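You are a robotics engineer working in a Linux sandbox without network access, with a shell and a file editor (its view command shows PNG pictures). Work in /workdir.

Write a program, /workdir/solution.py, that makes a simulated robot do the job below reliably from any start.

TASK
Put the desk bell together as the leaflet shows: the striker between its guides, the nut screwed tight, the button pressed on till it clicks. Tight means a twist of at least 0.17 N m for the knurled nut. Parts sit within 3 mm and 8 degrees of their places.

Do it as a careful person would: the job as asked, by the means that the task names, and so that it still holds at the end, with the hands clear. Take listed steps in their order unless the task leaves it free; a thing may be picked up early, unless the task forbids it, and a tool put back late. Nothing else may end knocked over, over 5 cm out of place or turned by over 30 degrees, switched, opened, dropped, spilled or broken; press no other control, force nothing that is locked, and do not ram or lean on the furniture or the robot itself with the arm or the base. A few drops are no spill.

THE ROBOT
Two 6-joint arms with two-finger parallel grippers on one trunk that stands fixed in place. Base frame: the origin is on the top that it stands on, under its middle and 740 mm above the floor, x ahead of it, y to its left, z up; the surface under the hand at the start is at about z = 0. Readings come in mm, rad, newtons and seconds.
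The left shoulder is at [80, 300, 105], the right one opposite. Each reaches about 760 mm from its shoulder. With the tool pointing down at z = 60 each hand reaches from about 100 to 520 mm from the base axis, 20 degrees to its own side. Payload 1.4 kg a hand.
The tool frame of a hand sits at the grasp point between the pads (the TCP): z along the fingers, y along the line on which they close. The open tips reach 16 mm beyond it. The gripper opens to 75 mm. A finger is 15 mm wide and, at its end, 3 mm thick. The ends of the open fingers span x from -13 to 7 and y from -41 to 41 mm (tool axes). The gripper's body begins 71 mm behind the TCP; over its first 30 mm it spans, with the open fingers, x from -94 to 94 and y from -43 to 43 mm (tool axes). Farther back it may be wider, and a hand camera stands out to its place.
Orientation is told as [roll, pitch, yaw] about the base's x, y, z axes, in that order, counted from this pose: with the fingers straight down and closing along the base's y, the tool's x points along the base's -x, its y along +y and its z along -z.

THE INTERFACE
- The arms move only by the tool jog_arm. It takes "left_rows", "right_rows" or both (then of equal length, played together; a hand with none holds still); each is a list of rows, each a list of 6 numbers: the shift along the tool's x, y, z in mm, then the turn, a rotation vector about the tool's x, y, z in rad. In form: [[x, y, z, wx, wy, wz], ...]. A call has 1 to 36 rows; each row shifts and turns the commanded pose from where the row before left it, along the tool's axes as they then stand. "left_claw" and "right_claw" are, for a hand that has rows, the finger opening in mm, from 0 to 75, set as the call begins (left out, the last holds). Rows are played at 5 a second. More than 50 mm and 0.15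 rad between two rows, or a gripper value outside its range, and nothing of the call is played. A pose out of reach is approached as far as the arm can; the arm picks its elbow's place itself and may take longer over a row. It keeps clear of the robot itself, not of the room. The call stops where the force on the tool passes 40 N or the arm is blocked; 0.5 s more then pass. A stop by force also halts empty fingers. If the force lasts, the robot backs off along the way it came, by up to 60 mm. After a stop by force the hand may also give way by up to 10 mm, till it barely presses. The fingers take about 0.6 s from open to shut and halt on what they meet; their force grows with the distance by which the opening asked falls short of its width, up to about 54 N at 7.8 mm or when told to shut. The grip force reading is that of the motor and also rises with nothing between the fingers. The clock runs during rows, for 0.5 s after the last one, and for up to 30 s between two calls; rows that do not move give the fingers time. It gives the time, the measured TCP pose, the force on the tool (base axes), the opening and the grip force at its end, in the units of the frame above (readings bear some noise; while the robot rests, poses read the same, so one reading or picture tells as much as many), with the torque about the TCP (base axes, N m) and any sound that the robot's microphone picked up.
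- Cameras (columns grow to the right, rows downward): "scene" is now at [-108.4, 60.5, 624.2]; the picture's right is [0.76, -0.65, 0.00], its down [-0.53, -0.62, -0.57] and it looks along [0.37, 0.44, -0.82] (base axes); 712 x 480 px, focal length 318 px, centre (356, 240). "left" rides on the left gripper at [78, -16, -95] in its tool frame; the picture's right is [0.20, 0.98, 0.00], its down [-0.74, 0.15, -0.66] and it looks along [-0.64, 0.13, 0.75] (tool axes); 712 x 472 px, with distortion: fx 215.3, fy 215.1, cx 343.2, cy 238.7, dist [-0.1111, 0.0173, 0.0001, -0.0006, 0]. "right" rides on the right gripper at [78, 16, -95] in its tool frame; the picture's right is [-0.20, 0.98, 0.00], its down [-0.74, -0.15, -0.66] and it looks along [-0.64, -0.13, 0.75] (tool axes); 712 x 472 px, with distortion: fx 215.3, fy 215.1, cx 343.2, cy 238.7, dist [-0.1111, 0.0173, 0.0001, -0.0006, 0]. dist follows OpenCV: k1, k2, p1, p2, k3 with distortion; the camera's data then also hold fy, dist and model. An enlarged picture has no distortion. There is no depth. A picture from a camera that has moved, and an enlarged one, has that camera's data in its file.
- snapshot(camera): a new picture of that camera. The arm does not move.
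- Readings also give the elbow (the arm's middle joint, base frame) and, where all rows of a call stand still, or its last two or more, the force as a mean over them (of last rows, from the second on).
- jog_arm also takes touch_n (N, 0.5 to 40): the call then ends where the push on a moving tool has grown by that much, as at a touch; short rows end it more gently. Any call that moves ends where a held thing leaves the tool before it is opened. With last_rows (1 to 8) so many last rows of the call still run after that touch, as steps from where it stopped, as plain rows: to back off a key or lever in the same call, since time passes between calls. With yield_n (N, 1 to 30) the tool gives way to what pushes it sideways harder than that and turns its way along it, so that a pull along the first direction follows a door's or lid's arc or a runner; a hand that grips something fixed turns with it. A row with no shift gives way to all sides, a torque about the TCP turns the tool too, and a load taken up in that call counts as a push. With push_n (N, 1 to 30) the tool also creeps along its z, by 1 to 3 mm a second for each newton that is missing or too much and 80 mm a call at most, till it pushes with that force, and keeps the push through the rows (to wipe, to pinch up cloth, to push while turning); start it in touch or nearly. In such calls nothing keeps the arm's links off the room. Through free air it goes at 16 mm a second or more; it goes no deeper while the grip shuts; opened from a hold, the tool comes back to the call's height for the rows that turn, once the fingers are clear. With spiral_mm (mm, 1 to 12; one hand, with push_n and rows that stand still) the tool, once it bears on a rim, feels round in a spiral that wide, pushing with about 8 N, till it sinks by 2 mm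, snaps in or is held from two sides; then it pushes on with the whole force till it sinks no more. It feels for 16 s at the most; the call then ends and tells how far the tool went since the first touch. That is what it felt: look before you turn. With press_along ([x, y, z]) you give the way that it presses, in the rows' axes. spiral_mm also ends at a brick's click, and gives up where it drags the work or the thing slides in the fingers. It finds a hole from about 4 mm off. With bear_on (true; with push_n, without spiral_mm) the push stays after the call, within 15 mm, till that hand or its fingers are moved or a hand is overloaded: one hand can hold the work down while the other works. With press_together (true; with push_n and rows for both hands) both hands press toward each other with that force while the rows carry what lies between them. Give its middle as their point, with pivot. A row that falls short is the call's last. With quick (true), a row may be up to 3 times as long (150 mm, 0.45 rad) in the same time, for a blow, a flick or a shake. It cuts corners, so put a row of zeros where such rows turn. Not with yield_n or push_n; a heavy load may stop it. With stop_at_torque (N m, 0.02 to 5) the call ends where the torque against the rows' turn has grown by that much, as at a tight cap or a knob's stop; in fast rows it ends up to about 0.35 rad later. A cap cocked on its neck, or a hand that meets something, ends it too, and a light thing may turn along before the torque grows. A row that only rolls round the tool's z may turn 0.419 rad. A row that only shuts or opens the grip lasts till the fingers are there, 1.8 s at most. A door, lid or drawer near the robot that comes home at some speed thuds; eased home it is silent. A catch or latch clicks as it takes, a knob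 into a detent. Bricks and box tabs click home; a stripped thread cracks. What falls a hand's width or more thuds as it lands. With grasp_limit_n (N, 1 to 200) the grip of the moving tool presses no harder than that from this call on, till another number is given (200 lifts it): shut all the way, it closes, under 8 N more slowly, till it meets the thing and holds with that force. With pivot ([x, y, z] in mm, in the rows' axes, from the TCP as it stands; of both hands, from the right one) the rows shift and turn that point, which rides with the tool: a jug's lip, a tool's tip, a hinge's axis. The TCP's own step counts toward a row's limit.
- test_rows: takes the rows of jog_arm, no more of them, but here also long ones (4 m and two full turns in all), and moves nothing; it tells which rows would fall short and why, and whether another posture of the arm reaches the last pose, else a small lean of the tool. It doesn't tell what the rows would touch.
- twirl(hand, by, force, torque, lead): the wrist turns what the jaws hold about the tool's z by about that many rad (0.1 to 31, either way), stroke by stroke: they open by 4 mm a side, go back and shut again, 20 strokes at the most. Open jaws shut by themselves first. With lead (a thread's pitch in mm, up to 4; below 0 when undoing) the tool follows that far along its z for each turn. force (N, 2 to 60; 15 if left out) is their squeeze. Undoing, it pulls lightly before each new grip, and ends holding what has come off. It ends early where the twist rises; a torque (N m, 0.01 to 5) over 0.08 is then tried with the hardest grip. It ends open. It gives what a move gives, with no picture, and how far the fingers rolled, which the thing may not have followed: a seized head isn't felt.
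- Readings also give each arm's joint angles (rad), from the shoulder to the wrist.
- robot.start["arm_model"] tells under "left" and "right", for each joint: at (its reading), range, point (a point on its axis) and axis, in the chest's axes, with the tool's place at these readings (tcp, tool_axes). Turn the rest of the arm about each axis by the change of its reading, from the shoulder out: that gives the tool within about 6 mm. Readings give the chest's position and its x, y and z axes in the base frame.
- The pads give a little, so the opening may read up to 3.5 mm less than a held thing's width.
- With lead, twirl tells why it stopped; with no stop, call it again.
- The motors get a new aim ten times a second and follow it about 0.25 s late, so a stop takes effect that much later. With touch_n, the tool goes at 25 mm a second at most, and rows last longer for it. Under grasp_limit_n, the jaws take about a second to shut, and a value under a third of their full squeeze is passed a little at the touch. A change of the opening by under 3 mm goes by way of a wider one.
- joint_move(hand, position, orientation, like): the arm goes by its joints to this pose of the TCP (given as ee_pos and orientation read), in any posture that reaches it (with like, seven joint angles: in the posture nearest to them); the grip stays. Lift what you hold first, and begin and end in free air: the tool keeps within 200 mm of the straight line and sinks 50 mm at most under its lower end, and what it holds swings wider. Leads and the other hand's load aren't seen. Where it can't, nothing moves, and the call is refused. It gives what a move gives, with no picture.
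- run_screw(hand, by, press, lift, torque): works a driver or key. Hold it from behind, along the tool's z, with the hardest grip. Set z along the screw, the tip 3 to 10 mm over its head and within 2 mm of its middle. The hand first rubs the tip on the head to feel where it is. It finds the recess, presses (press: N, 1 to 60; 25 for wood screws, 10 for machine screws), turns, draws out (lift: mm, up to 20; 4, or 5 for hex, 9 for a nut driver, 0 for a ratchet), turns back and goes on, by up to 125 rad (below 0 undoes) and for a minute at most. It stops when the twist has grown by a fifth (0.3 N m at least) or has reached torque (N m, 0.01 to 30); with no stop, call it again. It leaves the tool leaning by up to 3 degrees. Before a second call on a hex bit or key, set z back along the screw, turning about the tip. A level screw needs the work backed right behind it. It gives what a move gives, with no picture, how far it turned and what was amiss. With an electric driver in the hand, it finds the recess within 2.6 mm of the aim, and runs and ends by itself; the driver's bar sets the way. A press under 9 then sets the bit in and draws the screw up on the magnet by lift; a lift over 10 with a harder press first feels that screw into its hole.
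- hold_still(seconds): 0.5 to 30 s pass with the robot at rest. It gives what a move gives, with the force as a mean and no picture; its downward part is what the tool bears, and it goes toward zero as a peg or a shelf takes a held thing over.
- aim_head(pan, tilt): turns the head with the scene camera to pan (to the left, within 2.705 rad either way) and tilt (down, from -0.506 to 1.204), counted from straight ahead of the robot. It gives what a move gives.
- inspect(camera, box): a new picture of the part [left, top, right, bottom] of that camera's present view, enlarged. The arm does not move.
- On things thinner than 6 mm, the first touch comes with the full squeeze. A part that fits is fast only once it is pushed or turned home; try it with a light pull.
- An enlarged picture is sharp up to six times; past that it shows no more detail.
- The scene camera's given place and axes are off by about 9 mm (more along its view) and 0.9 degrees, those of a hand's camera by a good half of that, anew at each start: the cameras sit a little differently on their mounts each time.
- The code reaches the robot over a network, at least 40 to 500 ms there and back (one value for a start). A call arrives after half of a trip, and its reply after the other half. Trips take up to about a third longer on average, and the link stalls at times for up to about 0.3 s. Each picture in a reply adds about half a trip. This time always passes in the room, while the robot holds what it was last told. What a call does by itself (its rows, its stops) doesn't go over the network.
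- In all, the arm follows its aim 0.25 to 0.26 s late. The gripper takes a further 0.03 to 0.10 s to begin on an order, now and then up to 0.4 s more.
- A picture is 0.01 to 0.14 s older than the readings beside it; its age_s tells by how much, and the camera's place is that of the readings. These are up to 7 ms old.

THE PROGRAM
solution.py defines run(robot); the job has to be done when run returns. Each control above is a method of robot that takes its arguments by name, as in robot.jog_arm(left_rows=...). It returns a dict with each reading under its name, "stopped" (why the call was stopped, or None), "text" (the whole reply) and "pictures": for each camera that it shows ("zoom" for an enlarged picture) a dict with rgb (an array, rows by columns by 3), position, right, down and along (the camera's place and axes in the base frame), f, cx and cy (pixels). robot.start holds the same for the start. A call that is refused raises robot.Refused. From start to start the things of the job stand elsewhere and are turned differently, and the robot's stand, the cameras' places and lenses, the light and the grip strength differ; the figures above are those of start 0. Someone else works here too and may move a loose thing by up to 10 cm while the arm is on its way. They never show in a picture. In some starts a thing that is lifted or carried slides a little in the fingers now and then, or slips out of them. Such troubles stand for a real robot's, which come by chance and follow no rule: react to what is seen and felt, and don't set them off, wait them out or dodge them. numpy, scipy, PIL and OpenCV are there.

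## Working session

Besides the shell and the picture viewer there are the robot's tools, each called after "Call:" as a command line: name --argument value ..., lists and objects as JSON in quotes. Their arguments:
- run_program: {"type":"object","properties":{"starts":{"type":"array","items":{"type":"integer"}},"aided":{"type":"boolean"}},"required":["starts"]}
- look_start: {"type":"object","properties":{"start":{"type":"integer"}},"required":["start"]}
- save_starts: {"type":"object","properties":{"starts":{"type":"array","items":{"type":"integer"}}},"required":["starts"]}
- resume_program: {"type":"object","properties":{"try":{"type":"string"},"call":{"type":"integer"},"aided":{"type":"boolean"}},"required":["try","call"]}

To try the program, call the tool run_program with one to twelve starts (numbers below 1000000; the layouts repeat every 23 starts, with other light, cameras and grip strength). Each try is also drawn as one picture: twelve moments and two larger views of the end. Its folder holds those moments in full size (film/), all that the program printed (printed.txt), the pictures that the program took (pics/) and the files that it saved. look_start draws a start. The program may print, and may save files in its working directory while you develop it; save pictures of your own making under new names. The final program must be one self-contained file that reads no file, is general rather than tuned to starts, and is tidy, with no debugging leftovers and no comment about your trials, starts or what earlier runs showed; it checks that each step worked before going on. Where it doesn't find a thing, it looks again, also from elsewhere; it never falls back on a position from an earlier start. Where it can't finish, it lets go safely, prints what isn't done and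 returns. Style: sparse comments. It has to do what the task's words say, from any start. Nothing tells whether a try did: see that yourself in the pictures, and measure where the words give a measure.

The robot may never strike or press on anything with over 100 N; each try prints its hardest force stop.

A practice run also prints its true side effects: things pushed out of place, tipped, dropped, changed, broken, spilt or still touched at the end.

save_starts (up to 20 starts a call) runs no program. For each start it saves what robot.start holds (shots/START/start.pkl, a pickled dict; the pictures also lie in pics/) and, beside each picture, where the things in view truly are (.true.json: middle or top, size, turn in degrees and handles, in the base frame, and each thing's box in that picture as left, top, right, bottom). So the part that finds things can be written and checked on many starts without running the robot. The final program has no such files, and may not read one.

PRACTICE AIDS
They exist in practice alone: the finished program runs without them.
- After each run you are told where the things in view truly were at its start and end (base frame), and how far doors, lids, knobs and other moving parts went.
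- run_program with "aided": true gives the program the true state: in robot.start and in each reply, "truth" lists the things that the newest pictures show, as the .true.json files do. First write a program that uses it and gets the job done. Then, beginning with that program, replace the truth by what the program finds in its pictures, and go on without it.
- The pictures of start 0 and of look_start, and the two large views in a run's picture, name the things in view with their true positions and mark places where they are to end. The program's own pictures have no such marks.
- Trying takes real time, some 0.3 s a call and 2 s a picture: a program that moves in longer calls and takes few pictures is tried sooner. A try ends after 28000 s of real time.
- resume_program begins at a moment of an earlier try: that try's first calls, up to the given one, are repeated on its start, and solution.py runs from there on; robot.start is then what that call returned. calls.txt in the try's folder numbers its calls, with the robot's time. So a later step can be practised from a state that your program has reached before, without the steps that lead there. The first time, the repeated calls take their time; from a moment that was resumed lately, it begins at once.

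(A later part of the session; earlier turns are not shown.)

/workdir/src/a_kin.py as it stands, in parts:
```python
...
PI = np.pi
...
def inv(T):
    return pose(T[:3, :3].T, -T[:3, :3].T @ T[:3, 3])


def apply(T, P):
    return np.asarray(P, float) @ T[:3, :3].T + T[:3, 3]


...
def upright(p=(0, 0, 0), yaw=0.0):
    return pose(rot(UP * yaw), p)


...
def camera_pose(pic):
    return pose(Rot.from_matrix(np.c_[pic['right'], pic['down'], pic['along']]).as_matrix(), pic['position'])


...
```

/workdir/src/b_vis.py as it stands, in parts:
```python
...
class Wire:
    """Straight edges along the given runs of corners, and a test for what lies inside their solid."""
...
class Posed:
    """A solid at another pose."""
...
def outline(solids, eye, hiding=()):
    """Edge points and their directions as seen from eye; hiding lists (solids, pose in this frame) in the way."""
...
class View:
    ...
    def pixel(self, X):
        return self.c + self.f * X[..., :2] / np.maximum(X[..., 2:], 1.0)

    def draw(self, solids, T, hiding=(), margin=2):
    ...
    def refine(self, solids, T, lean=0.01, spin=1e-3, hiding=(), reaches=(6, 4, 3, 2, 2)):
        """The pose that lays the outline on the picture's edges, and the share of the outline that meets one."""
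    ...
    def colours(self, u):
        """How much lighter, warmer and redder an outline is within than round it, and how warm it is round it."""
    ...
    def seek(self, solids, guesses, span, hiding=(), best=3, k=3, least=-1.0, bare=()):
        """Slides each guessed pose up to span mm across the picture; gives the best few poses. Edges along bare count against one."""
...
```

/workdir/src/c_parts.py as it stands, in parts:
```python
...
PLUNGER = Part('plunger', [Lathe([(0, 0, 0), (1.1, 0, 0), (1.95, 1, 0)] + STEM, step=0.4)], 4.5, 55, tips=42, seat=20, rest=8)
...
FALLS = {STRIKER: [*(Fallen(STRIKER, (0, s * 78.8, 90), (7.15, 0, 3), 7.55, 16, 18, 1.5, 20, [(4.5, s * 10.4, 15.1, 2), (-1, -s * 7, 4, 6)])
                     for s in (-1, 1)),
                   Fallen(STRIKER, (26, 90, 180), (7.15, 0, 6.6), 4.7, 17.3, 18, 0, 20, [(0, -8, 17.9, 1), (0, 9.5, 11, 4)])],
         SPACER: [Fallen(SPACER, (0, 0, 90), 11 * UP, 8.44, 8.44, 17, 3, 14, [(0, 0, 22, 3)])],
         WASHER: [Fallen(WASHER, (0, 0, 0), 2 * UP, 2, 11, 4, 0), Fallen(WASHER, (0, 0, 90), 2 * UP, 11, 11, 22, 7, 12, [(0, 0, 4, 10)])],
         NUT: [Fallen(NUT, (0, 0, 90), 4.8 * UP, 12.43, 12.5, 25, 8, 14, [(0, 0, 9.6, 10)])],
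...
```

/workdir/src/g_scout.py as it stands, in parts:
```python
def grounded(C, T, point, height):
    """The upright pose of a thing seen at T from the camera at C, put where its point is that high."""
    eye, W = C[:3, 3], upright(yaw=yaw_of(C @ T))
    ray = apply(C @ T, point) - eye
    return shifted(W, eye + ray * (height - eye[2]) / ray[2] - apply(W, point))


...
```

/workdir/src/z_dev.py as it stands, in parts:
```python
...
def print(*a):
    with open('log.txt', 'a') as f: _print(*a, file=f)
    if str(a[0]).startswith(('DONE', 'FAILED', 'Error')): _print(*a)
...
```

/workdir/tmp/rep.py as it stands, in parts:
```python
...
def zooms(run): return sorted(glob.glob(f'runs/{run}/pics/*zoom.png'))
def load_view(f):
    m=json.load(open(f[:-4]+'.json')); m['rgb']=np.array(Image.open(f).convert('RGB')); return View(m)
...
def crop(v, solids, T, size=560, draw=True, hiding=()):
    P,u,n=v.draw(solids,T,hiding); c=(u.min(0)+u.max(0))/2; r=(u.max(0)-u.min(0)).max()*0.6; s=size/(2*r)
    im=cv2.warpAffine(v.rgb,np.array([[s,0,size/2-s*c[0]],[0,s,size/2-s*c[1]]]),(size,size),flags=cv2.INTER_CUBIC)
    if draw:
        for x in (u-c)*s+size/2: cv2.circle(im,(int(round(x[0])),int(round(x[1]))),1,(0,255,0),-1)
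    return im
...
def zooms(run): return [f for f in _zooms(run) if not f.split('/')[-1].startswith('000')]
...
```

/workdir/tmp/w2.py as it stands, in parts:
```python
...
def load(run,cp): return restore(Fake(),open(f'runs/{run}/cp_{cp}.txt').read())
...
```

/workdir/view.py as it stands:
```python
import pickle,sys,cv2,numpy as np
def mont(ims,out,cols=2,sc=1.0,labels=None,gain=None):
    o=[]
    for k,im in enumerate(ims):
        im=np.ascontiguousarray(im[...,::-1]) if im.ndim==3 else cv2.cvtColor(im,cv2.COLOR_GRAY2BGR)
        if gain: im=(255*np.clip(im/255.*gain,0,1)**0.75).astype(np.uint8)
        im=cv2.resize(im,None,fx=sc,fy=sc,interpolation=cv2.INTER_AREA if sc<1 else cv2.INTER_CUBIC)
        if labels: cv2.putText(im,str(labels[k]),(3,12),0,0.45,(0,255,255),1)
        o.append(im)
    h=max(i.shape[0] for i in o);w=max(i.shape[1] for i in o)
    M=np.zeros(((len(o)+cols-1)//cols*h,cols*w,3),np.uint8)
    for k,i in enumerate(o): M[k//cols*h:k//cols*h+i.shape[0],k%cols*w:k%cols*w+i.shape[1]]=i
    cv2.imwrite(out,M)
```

```bash
cd /workdir && cat > tmp/p2.py <<'EOF'
from rep import *
import pickle
from view import mont
from multiprocessing import Pool
form=FALLS[PLUNGER][0]
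BARE=[Posed(Wire([[(0,y,a),(0,y,b)] for y in (-2,2)],step=1.5),form.pose) for a,b in ((-24,-4),(59,79))]
def one(a):
    run,i=a; f=zooms(run)[i]; m=json.load(open(f[:-4]+'.json')); C=camera_pose(m); v=load_view(f)
    g=np.array([(x,y,0.) for x in range(-100,750,40) for y in range(-150,850,40)]); X=apply(inv(C),g); u=v.pixel(X)
    d=np.linalg.norm(X,axis=1); far=1200 if C[2,3]>500 else 420
    ok=(X[:,2]>0.5*d)&(u>v.size*0.15).all(1)&(u<v.size*0.85).all(1)&(d<far)
    pts=g[ok]
    if not len(pts): return []
    if len(pts)>10: pts=pts[np.linspace(0,len(pts)-1,10).astype(int)]
    yaws=np.arange(0,2*PI,5/45); back=inv(C); out=[]
    Ts=v.seek(form.solids,[back@upright(p,y) for p in pts for y in yaws],45,best=3,k=2,bare=BARE)
    for T in Ts:
        try:
            T=back@grounded(C,T,form.middle,form.middle[2])
            T=v.seek(form.solids,[T@upright(yaw=a*yaws[1]/3) for a in range(-3,4)],4,best=1,k=2,bare=BARE)[0]; sc=v.last[0][0]
        except Exception: continue
        T,share=v.refine(form.solids,T,lean=0.02,spin=0.1,reaches=(4,3,2,2))
        W=grounded(C,T,form.middle,form.middle[2]); u=v.draw(form.solids,T)[1]
        if len(u)>0.9*len(outline(form.solids,inv(T)[:3,3])[0]): out.append((sc,share,run,i,W[:3,3],T,v.colours(u),v.f/T[2,3]))
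    return sorted(out,key=lambda c:-c[0])[:1]
if __name__=='__main__':
    jobs=[('061_start410',i) for i in list(range(136,264))+list(range(297,308))]
    L=pickle.load(open('runs/059_start303/fits.pkl','rb')); n=[e['n'] for e in L if e['id']>=48 and e['n'] is not None]
    jobs+=[('059_start303',i) for i in range(min(n)-6,max(n)+5)]
    with Pool(2) as p: R=[r for rs in p.map(one,jobs,chunksize=4) for r in rs]
    R.sort(key=lambda c:-c[0]); pickle.dump(R,open('tmp/p2.pkl','wb'))
    for r in R[:48]: print('%.3f %.2f'%r[:2],r[2][:3],r[3],r[4][:2].round(),np.array(r[6]),'%.1f px/mm'%r[7])
    mont([crop(load_view(zooms(r[2])[r[3]]),form.solids,r[5],200) for r in R[:48]],'tmp/ov.png',8,1,['%.2f %.2f %d'%(r[0],r[1],r[3]) for r in R[:48]])
EOF
time OMP_NUM_THREADS=1 timeout 560 ./py tmp/p2.py
```

```text
0.470 0.38 061 169 [552. 104.] [ 0.06 -0.07  0.01  0.29] 0.6 px/mm
0.458 0.47 061 168 [559.  97.] [ 1.04 -0.08 -0.02  0.26] 0.5 px/mm
0.437 0.49 061 152 [  29. -191.] [-0.72  0.03  0.01  0.13] 0.5 px/mm
0.415 0.54 061 192 [ 763. -126.] [-1.23  0.03  0.01  0.19] 0.6 px/mm
0.410 0.38 061 199 [702. 209.] [ 0.4  -0.05 -0.03  0.24] 0.7 px/mm
0.408 0.42 061 198 [703. 210.] [ 0.42 -0.05 -0.02  0.24] 0.6 px/mm
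0.397 0.39 061 202 [755. 230.] [ 0.35 -0.05 -0.01  0.23] 0.7 px/mm
0.389 0.48 059 78 [604. 529.] [-0.27  0.63  0.24  0.12] 0.8 px/mm
0.382 0.41 061 205 [768. 184.] [-0.23  0.02  0.03  0.21] 0.7 px/mm
0.379 0.61 061 184 [921. 296.] [-0.38 -0.01 -0.01  0.18] 0.6 px/mm
0.376 0.42 061 178 [658. 194.] [ 0.23 -0.02 -0.01  0.21] 0.8 px/mm
0.375 0.41 059 69 [521. 757.] [ 0.01 -0.   -0.    0.11] 0.6 px/mm
0.374 0.49 061 185 [701. 346.] [-0.   -0.05 -0.01  0.2 ] 0.7 px/mm
0.370 0.46 061 187 [702. 346.] [ 0.05 -0.03 -0.01  0.2 ] 0.8 px/mm
0.366 0.38 061 206 [666. 350.] [-1.28  0.07  0.    0.19] 0.8 px/mm
0.366 0.37 061 179 [664. 353.] [-1.16  0.05  0.01  0.19] 0.9 px/mm
0.364 0.29 061 305 [526. 827.] [ 1.19 -0.22 -0.08  0.36] 0.7 px/mm
0.358 0.31 059 81 [605. 530.] [-0.15  0.36  0.13  0.12] 0.9 px/mm
0.357 0.40 059 79 [295. 863.] [-0.09  0.04 -0.01  0.18] 0.6 px/mm
0.355 0.40 061 243 [507. 763.] [-0.04  0.01  0.    0.28] 0.8 px/mm
0.351 0.50 061 215 [703. 190.] [-0.26  0.15  0.09  0.22] 1.3 px/mm
0.350 0.34 061 191 [413. -93.] [-0.77  0.09  0.03  0.14] 0.7 px/mm
0.349 0.32 061 188 [452. 490.] [ 0.01 -0.   -0.    0.15] 0.7 px/mm
0.347 0.37 059 50 [485. 434.] [ 0.95 -0.61 -0.25  0.7 ] 0.8 px/mm
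0.347 0.34 061 160 [419. 272.] [ 1.12 -0.04 -0.01  0.18] 0.9 px/mm
0.345 0.63 059 72 [520. 408.] [-0.46  0.26  0.06  0.13] 1.2 px/mm
0.344 0.30 061 164 [418. 271.] [ 1.13 -0.04 -0.03  0.18] 1.0 px/mm
0.343 0.35 059 51 [389. 363.] [1.22 0.02 0.02 0.08] 0.8 px/mm
0.339 0.59 059 68 [520. 408.] [-0.45  0.27  0.07  0.14] 1.2 px/mm
0.339 0.27 061 159 [414. 269.] [ 1.15 -0.03 -0.01  0.17] 1.0 px/mm
0.338 0.35 061 155 [ -1. -50.] [-0.55  0.04  0.01  0.11] 0.8 px/mm
0.337 0.28 061 153 [346.  50.] [0.28 0.01 0.   0.14] 0.9 px/mm
0.336 0.32 059 73 [372. 671.] [0.39 0.   0.02 0.1 ] 0.8 px/mm
0.334 0.34 061 163 [420. 272.] [ 1.1  -0.04 -0.05  0.17] 0.9 px/mm
0.334 0.33 061 253 [427. 739.] [ 0.02 -0.   -0.    0.14] 0.8 px/mm
0.332 0.30 061 156 [384.   3.] [ 0.05 -0.01  0.    0.16] 0.8 px/mm
0.328 0.32 061 244 [444. 771.] [ 0.7  -0.09 -0.01  0.22] 1.0 px/mm
0.328 0.35 061 304 [539. 825.] [ 1.13 -0.37 -0.11  0.5 ] 0.8 px/mm
0.327 0.44 061 209 [659. 343.] [-0.3  -0.01 -0.01  0.17] 0.9 px/mm
0.327 0.38 059 54 [533. 464.] [-0.06 -0.05 -0.02  0.65] 0.8 px/mm
0.325 0.41 061 239 [  2. 815.] [ 0.13 -0.   -0.02  0.51] 0.8 px/mm
0.325 0.41 061 216 [215. 704.] [ 1.29 -0.06 -0.02  0.19] 1.2 px/mm
0.323 0.30 061 142 [448. 265.] [ 0.32 -0.02 -0.    0.16] 0.9 px/mm
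0.321 0.27 061 149 [266. 427.] [ 0.04  0.   -0.    0.14] 0.9 px/mm
0.319 0.50 061 195 [592. -76.] [ 0.14 -0.26 -0.05  0.47] 0.7 px/mm
0.318 0.42 061 138 [668. 344.] [ 0.03 -0.01 -0.    0.22] 0.5 px/mm
0.318 0.31 061 145 [282. 363.] [-0.04  0.01 -0.02  0.19] 0.9 px/mm
0.317 0.27 061 137 [400. 235.] [-0.05 -0.02  0.    0.19] 0.9 px/mm
real	3m7.290s
user	6m8.285s
sys	0m0.920s
```

View /workdir/tmp/ov.png

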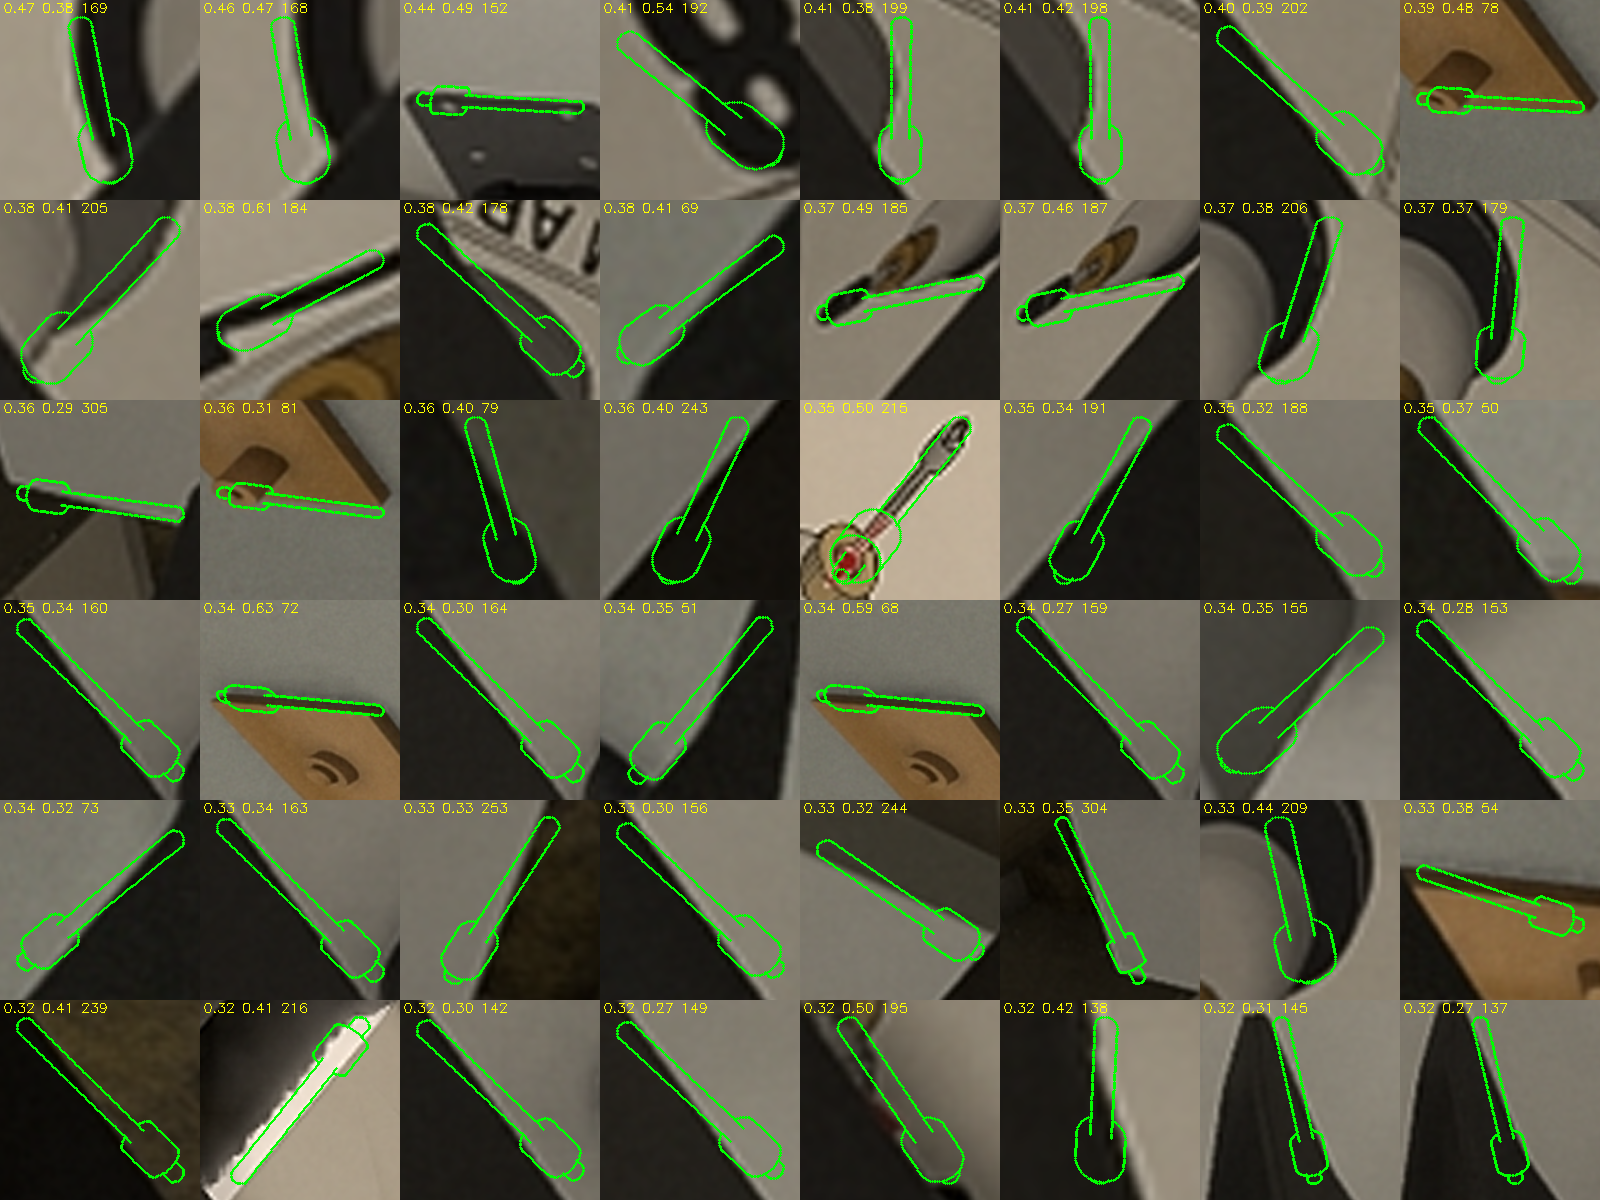

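```bash
cd /workdir && cat > tmp/rod.py <<'EOF'
def rods(view, C, middle, half):
    """The likeliest lying plunger within half mm of a point, as (score, pose). Its outline is lost in its shine,
    so it is told by being a thin mark of its length on plain ground, with the collar at the wider end."""
    def mean(image, length, width, x, y):
        return np.roll(cv2.blur(image, (length, width)), (-y, -x), (0, 1))

    n, best = int(half) + 55, (0, None)
    x, y = np.meshgrid(*[np.arange(-n, n + 1)] * 2)
    u = np.float32(view.pixel(apply(inv(C), np.dstack([x, y, 0 * x + 3]) + middle)))
    flat = cv2.remap(view.img[..., 0], u, None, cv2.INTER_LINEAR)
    ground = cv2.medianBlur(np.uint8(np.clip(flat * 14, 0, 255)), 19) / np.float32(14)
    marks = np.maximum(abs(flat - ground) - 0.1, 0)
    maps = np.dstack([marks / (marks + 0.3), np.log(ground + 0.5)])
    for a in np.arange(45) * PI / 45:
        marks, light = cv2.split(cv2.warpAffine(maps, cv2.getRotationMatrix2D((n, n), np.degrees(a), 1), x.shape))
        wide = cv2.dilate(marks, np.ones((5, 1)))
        bar = np.minimum(mean(wide, 25, 1, -14, 0), mean(wide, 25, 1, 14, 0))
        beyond = np.maximum(mean(wide, 15, 1, -41, 0), mean(wide, 15, 1, 41, 0))
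        flanks = mean(marks, 55, 5, 0, -12) + mean(marks, 55, 5, 0, 12)
        left, right = mean(light, 55, 5, 0, -9), mean(light, 55, 5, 0, 9)
        S = bar - 0.7 * beyond - flanks - abs(left - right) - 2 * np.maximum(1.85 - np.minimum(left, right), 0)
        S *= np.hypot(x, y) < half
        i = np.unravel_index(S.argmax(), S.shape)
        if S[i] > best[0]:
            ends = [mean(marks, 9, 11, s, 0)[i] for s in (-17, 17)]
            way = 1 if ends[1] > ends[0] else -1
            best = S[i], upright(middle, a) @ upright([x[i] + 17 * way, y[i], 0], PI * (way < 0))
    return best
EOF
cat > tmp/p3.py <<'EOF'
from rep import *
import pickle
from view import mont
from multiprocessing import Pool
form=FALLS[PLUNGER][0]
exec(open('tmp/rod.py').read())
def one(a):
    run,i=a; f=zooms(run)[i]; m=json.load(open(f[:-4]+'.json')); C=camera_pose(m); v=load_view(f)
    g=np.array([(x,y,0.) for x in range(-100,750,20) for y in range(-150,850,20)]); X=apply(inv(C),g); u=v.pixel(X)
    d=np.linalg.norm(X,axis=1); far=1200 if C[2,3]>500 else 450
    ok=(X[:,2]>0.5*d)&(u>v.size*0.05).all(1)&(u<v.size*0.95).all(1)&(d<far)
    pts=g[ok]
    if not len(pts): return []
    mid=(pts.min(0)+pts.max(0))/2
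    s,W=rods(v,C,mid,np.linalg.norm(pts-mid,axis=1).max())
    if W is None: return []
    T=inv(C)@W; u=v.draw(form.solids,T)[1]
    return [(s,0,run,i,W[:3,3],T,v.colours(u),v.f/T[2,3])] if len(u)>100 else []
if __name__=='__main__':
    print(apply(form.pose,[[0,0,0],[0,0,55]]))
    jobs=[('061_start410',i) for i in list(range(136,264))+list(range(297,308))]
    L=pickle.load(open('runs/059_start303/fits.pkl','rb')); n=[e['n'] for e in L if e['id']>=48 and e['n'] is not None]
    jobs+=[('059_start303',i) for i in range(min(n)-6,max(n)+5)]
    with Pool(2) as p: R=[r for rs in p.map(one,jobs,chunksize=4) for r in rs]
    R.sort(key=lambda c:-c[0])
    for r in R[:48]: print('%.3f'%r[0],r[2][:3],r[3],r[4][:2].round(),np.array(r[6]),'%.1f px/mm'%r[7])
    def cr(r):
        v=load_view(zooms(r[2])[r[3]]); im=crop(v,form.solids,r[5],200,draw=False); P,u,n=v.draw(form.solids,r[5]); c=(u.min(0)+u.max(0))/2; s=200/(1.2*(u.max(0)-u.min(0)).max())
        p=(v.pixel(apply(r[5],form.middle))-c)*s+100; cv2.circle(im,(int(p[0]),int(p[1])),3,(0,255,0),-1); return im
    mont([cr(r) for r in R[:48]],'tmp/ov.png',8,1,['%.2f %d'%(r[0],r[3]) for r in R[:48]])
EOF
time OMP_NUM_THREADS=1 timeout 560 ./py tmp/p3.py
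```

```text
[[-44.41   0.     1.93]
 [ 10.48   0.     5.48]]
0.810 061 208 [ 637. -183.] [-0.   -0.01 -0.01  0.19] 1.0 px/mm
0.802 061 204 [514.  24.] [ 0.    0.   -0.01  0.18] 1.9 px/mm
0.798 061 196 [764.  73.] [-0.49 -0.02 -0.01  0.19] 1.3 px/mm
0.795 061 187 [752. 127.] [-0.01 -0.01  0.    0.09] 1.1 px/mm
0.795 061 184 [753. 126.] [-0.01 -0.   -0.    0.09] 1.0 px/mm
0.793 061 143 [608. 105.] [-0.   -0.01 -0.01  0.19] 1.7 px/mm
0.791 061 192 [766.  68.] [-0.46 -0.03 -0.01  0.19] 0.9 px/mm
0.788 061 213 [163. 790.] [-0.05 -0.01  0.    0.23] 1.3 px/mm
0.784 061 216 [165. 797.] [-0.03 -0.01  0.    0.24] 1.1 px/mm
0.782 061 215 [885. 117.] [ 0.    0.   -0.    0.21] 1.2 px/mm
0.779 061 205 [ 574. -108.] [ 0.01 -0.   -0.    0.18] 0.9 px/mm
0.769 061 147 [609. 107.] [-0.   -0.01  0.    0.18] 2.0 px/mm
0.766 061 201 [ 608. -163.] [0.   0.   0.   0.18] 1.0 px/mm
0.757 061 178 [ 600. -156.] [0.   0.   0.   0.18] 0.7 px/mm
0.749 061 181 [ 609. -167.] [0.   0.01 0.01 0.18] 1.0 px/mm
0.749 061 198 [ 584. -132.] [-0.   -0.01 -0.01  0.18] 0.7 px/mm
0.747 061 153 [634. 222.] [-0.01 -0.01  0.    0.18] 1.3 px/mm
0.747 061 169 [500. 419.] [-0.1  -0.02 -0.04  0.56] 0.8 px/mm
0.747 061 209 [779. 101.] [1.27 0.   0.01 0.19] 0.6 px/mm
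0.746 061 206 [775. 102.] [1.25 0.02 0.   0.18] 0.5 px/mm
0.745 061 219 [660. 147.] [0.   0.   0.   0.22] 1.1 px/mm
0.742 061 156 [646. 218.] [-0.01  0.01  0.    0.18] 1.3 px/mm
0.738 061 157 [624. 226.] [-0.   -0.01  0.    0.19] 2.1 px/mm
0.738 061 168 [498. 418.] [-0.1  -0.02 -0.04  0.56] 0.7 px/mm
0.735 061 154 [606. 232.] [0.   0.   0.   0.18] 2.0 px/mm
0.726 061 195 [656.   5.] [-0.01  0.    0.    0.18] 0.8 px/mm
0.724 061 172 [504. 424.] [-0.13  0.01 -0.05  0.57] 1.0 px/mm
0.722 061 180 [490. 410.] [-0.3  -0.05 -0.05  0.18] 2.2 px/mm
0.722 061 214 [625. 245.] [ 0.   -0.01  0.    0.22] 1.2 px/mm
0.721 061 144 [584.  83.] [0.   0.   0.   0.18] 1.3 px/mm
0.719 061 210 [614. 245.] [-0.01  0.    0.    0.19] 1.3 px/mm
0.711 061 217 [169. 814.] [ 0.01 -0.02  0.    0.22] 1.1 px/mm
0.710 061 182 [623. 246.] [-0.01  0.    0.    0.19] 1.0 px/mm
0.710 061 200 [485. 416.] [-0.26 -0.04 -0.03  0.16] 2.3 px/mm
0.708 061 191 [644.  16.] [-0.    0.    0.01  0.19] 0.8 px/mm
0.708 059 68 [493. 441.] [-0.64  0.47  0.17  0.19] 1.2 px/mm
0.707 061 183 [488. 411.] [-0.17 -0.11 -0.11  0.25] 2.7 px/mm
0.707 059 67 [493. 442.] [-0.72  0.52  0.19  0.22] 1.6 px/mm
0.705 061 203 [452. 420.] [-0.27 -0.04 -0.04  0.17] 3.2 px/mm
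0.703 061 202 [607. 249.] [0.   0.   0.   0.19] 1.0 px/mm
0.701 059 81 [495. 427.] [-0.32  0.28  0.07  0.22] 1.2 px/mm
0.693 059 71 [536. 518.] [-0.62  0.15  0.08  0.64] 1.4 px/mm
0.693 059 72 [551. 541.] [-0.62  0.24  0.12  0.5 ] 0.9 px/mm
0.692 059 77 [510. 471.] [-0.76  0.52  0.15  0.23] 1.4 px/mm
0.692 061 179 [625. 246.] [-0.   -0.01  0.    0.19] 0.9 px/mm
0.691 061 148 [638. 220.] [-0.01  0.    0.    0.18] 1.0 px/mm
0.688 059 78 [550. 540.] [-0.57  0.19  0.09  0.51] 0.9 px/mm
0.683 061 142 [509. 423.] [-0.08 -0.01 -0.03  0.54] 0.9 px/mm
real	0m49.762s
user	1m35.345s
sys	0m0.979s
```

View /workdir/tmp/ov.png

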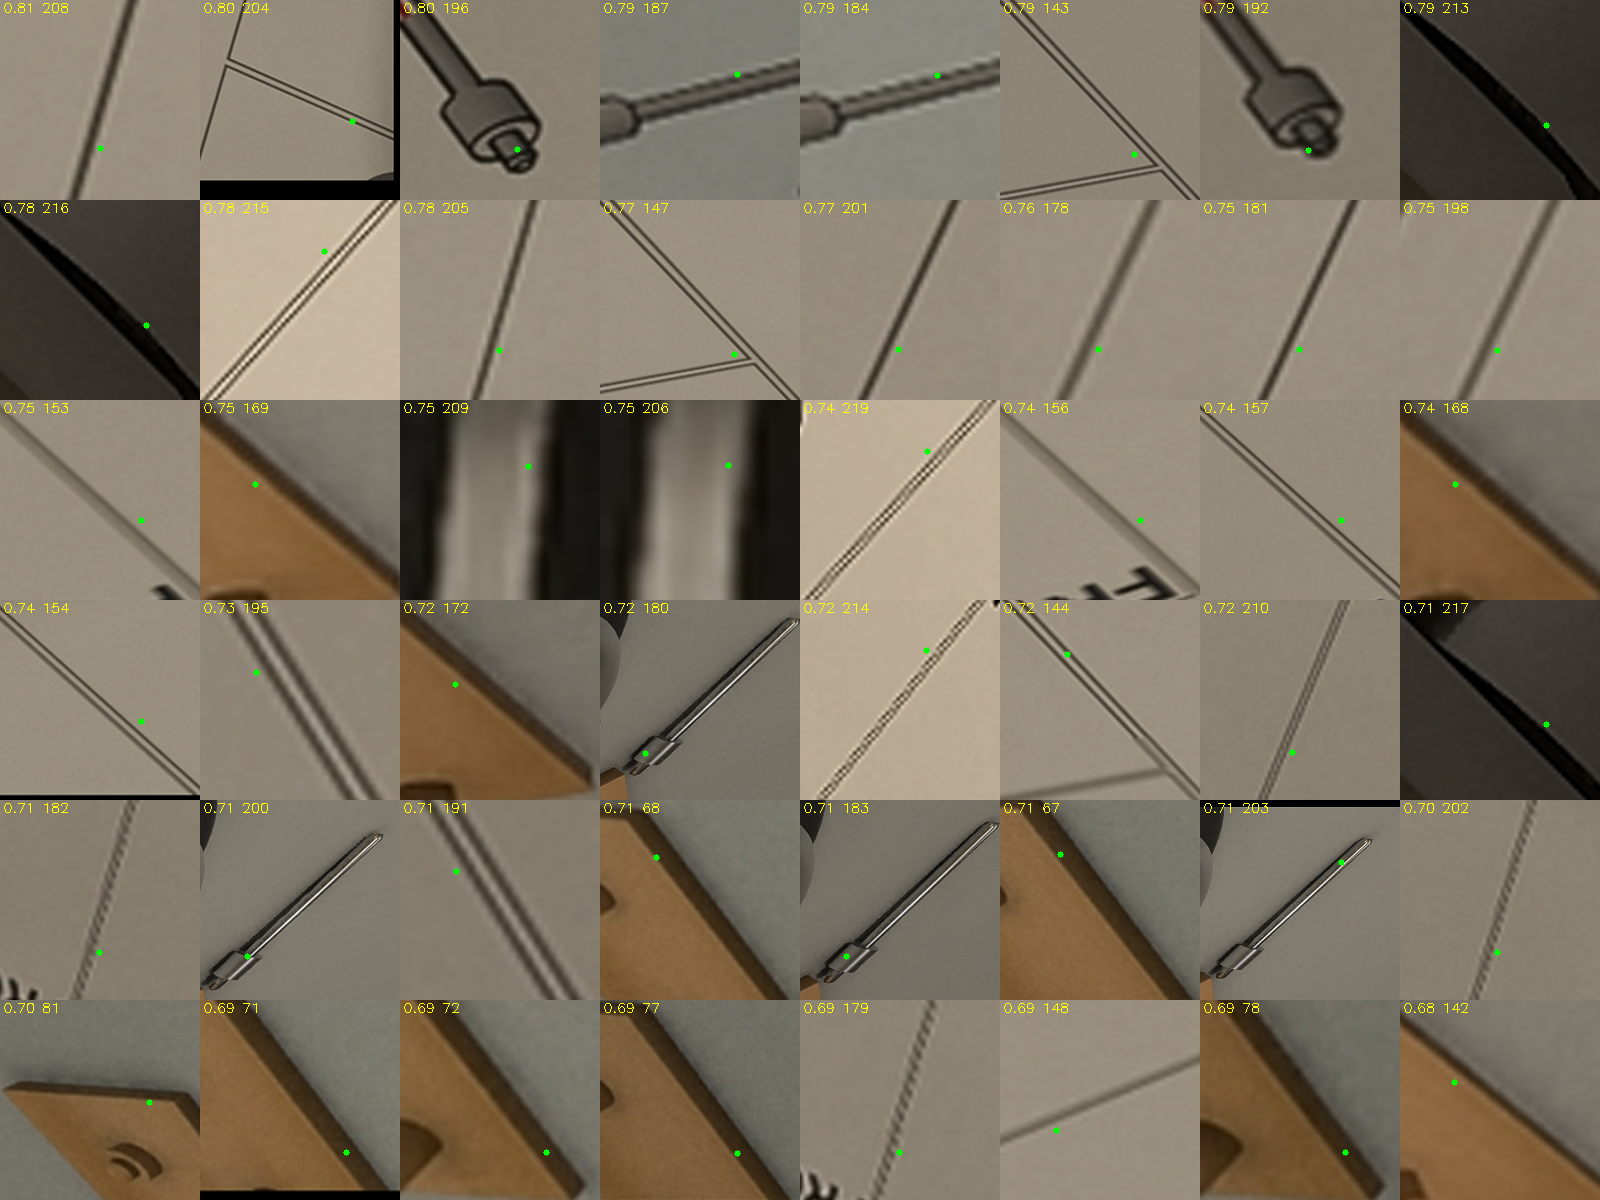

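```bash
cd /workdir && ls && wc -l src/*.py && cat mk.sh mkd.sh && cat tmp/rod.py && cat tmp/p3.py
```

```text
an1.py
an2.py
an3.py
arm0.py
cal0.py
cal1.py
dev.py
exp.py
geo.py
geo2.py
geo3.py
geo4.py
kin.py
lg.py
lib.py
mk.sh
mkd.sh
mont.py
ov.py
pics
py
runs
shots
solution.py
src
start0
summ.py
tab.py
tmp
view.py
vis.py
   155 src/a_kin.py
   240 src/b_vis.py
   105 src/c_parts.py
   283 src/d_body.py
   183 src/e_plan.py
   209 src/f_eye.py
   148 src/g_scout.py
   517 src/h_job.py
     7 src/t1.py
    16 src/t10.py
    19 src/t11.py
    24 src/t12.py
    14 src/t13.py
    63 src/t14.py
    15 src/t15.py
    48 src/t2.py
    53 src/t3.py
    24 src/t4.py
    23 src/t5.py
    46 src/t6.py
    26 src/t7.py
    31 src/t8.py
    10 src/t9.py
    78 src/z_dev.py
  2337 total
cd /workdir/src; cat [a-h]_*.py z_dev.py > ../solution.py
if [ -n "$2" ]; then echo "CP = '$(cat ../runs/$2/cp_$3.txt)'" >> ../solution.py; grep "checkpoint $3" ../runs/$2/*.txt -h; fi
cat $1 >> ../solution.py; python -c "import ast;ast.parse(open('../solution.py').read())"
# usage: sh mkd.sh "PLAN=...;SEED=..;UPTO=.." [RUNDIR CHECKPOINT]
sh /workdir/mk.sh t14.py $2 $3; echo "$1" >> /workdir/solution.py
def rods(view, C, middle, half):
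    """The likeliest lying plunger within half mm of a point, as (score, pose). Its outline is lost in its shine,
    so it is told by being a thin mark of its length on plain ground, with the collar at the wider end."""
    def mean(image, length, width, x, y):
        return np.roll(cv2.blur(image, (length, width)), (-y, -x), (0, 1))

    n, best = int(half) + 55, (0, None)
    x, y = np.meshgrid(*[np.arange(-n, n + 1)] * 2)
    u = np.float32(view.pixel(apply(inv(C), np.dstack([x, y, 0 * x + 3]) + middle)))
    flat = cv2.remap(view.img[..., 0], u, None, cv2.INTER_LINEAR)
    ground = cv2.medianBlur(np.uint8(np.clip(flat * 14, 0, 255)), 19) / np.float32(14)
    marks = np.maximum(abs(flat - ground) - 0.1, 0)
    maps = np.dstack([marks / (marks + 0.3), np.log(ground + 0.5)])
    for a in np.arange(45) * PI / 45:
        marks, light = cv2.split(cv2.warpAffine(maps, cv2.getRotationMatrix2D((n, n), np.degrees(a), 1), x.shape))
        wide = cv2.dilate(marks, np.ones((5, 1)))
        bar = np.minimum(mean(wide, 25, 1, -14, 0), mean(wide, 25, 1, 14, 0))
        beyond = np.maximum(mean(wide, 15, 1, -41, 0), mean(wide, 15, 1, 41, 0))
        flanks = mean(marks, 55, 5, 0, -12) + mean(marks, 55, 5, 0, 12)
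        left, right = mean(light, 55, 5, 0, -9), mean(light, 55, 5, 0, 9)
        S = bar - 0.7 * beyond - flanks - abs(left - right) - 2 * np.maximum(1.85 - np.minimum(left, right), 0)
        S *= np.hypot(x, y) < half
        i = np.unravel_index(S.argmax(), S.shape)
        if S[i] > best[0]:
            ends = [mean(marks, 9, 11, s, 0)[i] for s in (-17, 17)]
            way = 1 if ends[1] > ends[0] else -1
            best = S[i], upright(middle, a) @ upright([x[i] + 17 * way, y[i], 0], PI * (way < 0))
    return best
from rep import *
import pickle
from view import mont
from multiprocessing import Pool
form=FALLS[PLUNGER][0]
exec(open('tmp/rod.py').read())
def one(a):
    run,i=a; f=zooms(run)[i]; m=json.load(open(f[:-4]+'.json')); C=camera_pose(m); v=load_view(f)
    g=np.array([(x,y,0.) for x in range(-100,750,20) for y in range(-150,850,20)]); X=apply(inv(C),g); u=v.pixel(X)
    d=np.linalg.norm(X,axis=1); far=1200 if C[2,3]>500 else 450
    ok=(X[:,2]>0.5*d)&(u>v.size*0.05).all(1)&(u<v.size*0.95).all(1)&(d<far)
    pts=g[ok]
    if not len(pts): return []
    mid=(pts.min(0)+pts.max(0))/2
    s,W=rods(v,C,mid,np.linalg.norm(pts-mid,axis=1).max())
    if W is None: return []
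    T=inv(C)@W; u=v.draw(form.solids,T)[1]
    return [(s,0,run,i,W[:3,3],T,v.colours(u),v.f/T[2,3])] if len(u)>100 else []
if __name__=='__main__':
    print(apply(form.pose,[[0,0,0],[0,0,55]]))
    jobs=[('061_start410',i) for i in list(range(136,264))+list(range(297,308))]
    L=pickle.load(open('runs/059_start303/fits.pkl','rb')); n=[e['n'] for e in L if e['id']>=48 and e['n'] is not None]
    jobs+=[('059_start303',i) for i in range(min(n)-6,max(n)+5)]
    with Pool(2) as p: R=[r for rs in p.map(one,jobs,chunksize=4) for r in rs]
    R.sort(key=lambda c:-c[0])
    for r in R[:48]: print('%.3f'%r[0],r[2][:3],r[3],r[4][:2].round(),np.array(r[6]),'%.1f px/mm'%r[7])
    def cr(r):
        v=load_view(zooms(r[2])[r[3]]); im=crop(v,form.solids,r[5],200,draw=False); P,u,n=v.draw(form.solids,r[5]); c=(u.min(0)+u.max(0))/2; s=200/(1.2*(u.max(0)-u.min(0)).max())
        p=(v.pixel(apply(r[5],form.middle))-c)*s+100; cv2.circle(im,(int(p[0]),int(p[1])),3,(0,255,0),-1); return im
    mont([cr(r) for r in R[:48]],'tmp/ov.png',8,1,['%.2f %d'%(r[0],r[3]) for r in R[:48]])
```

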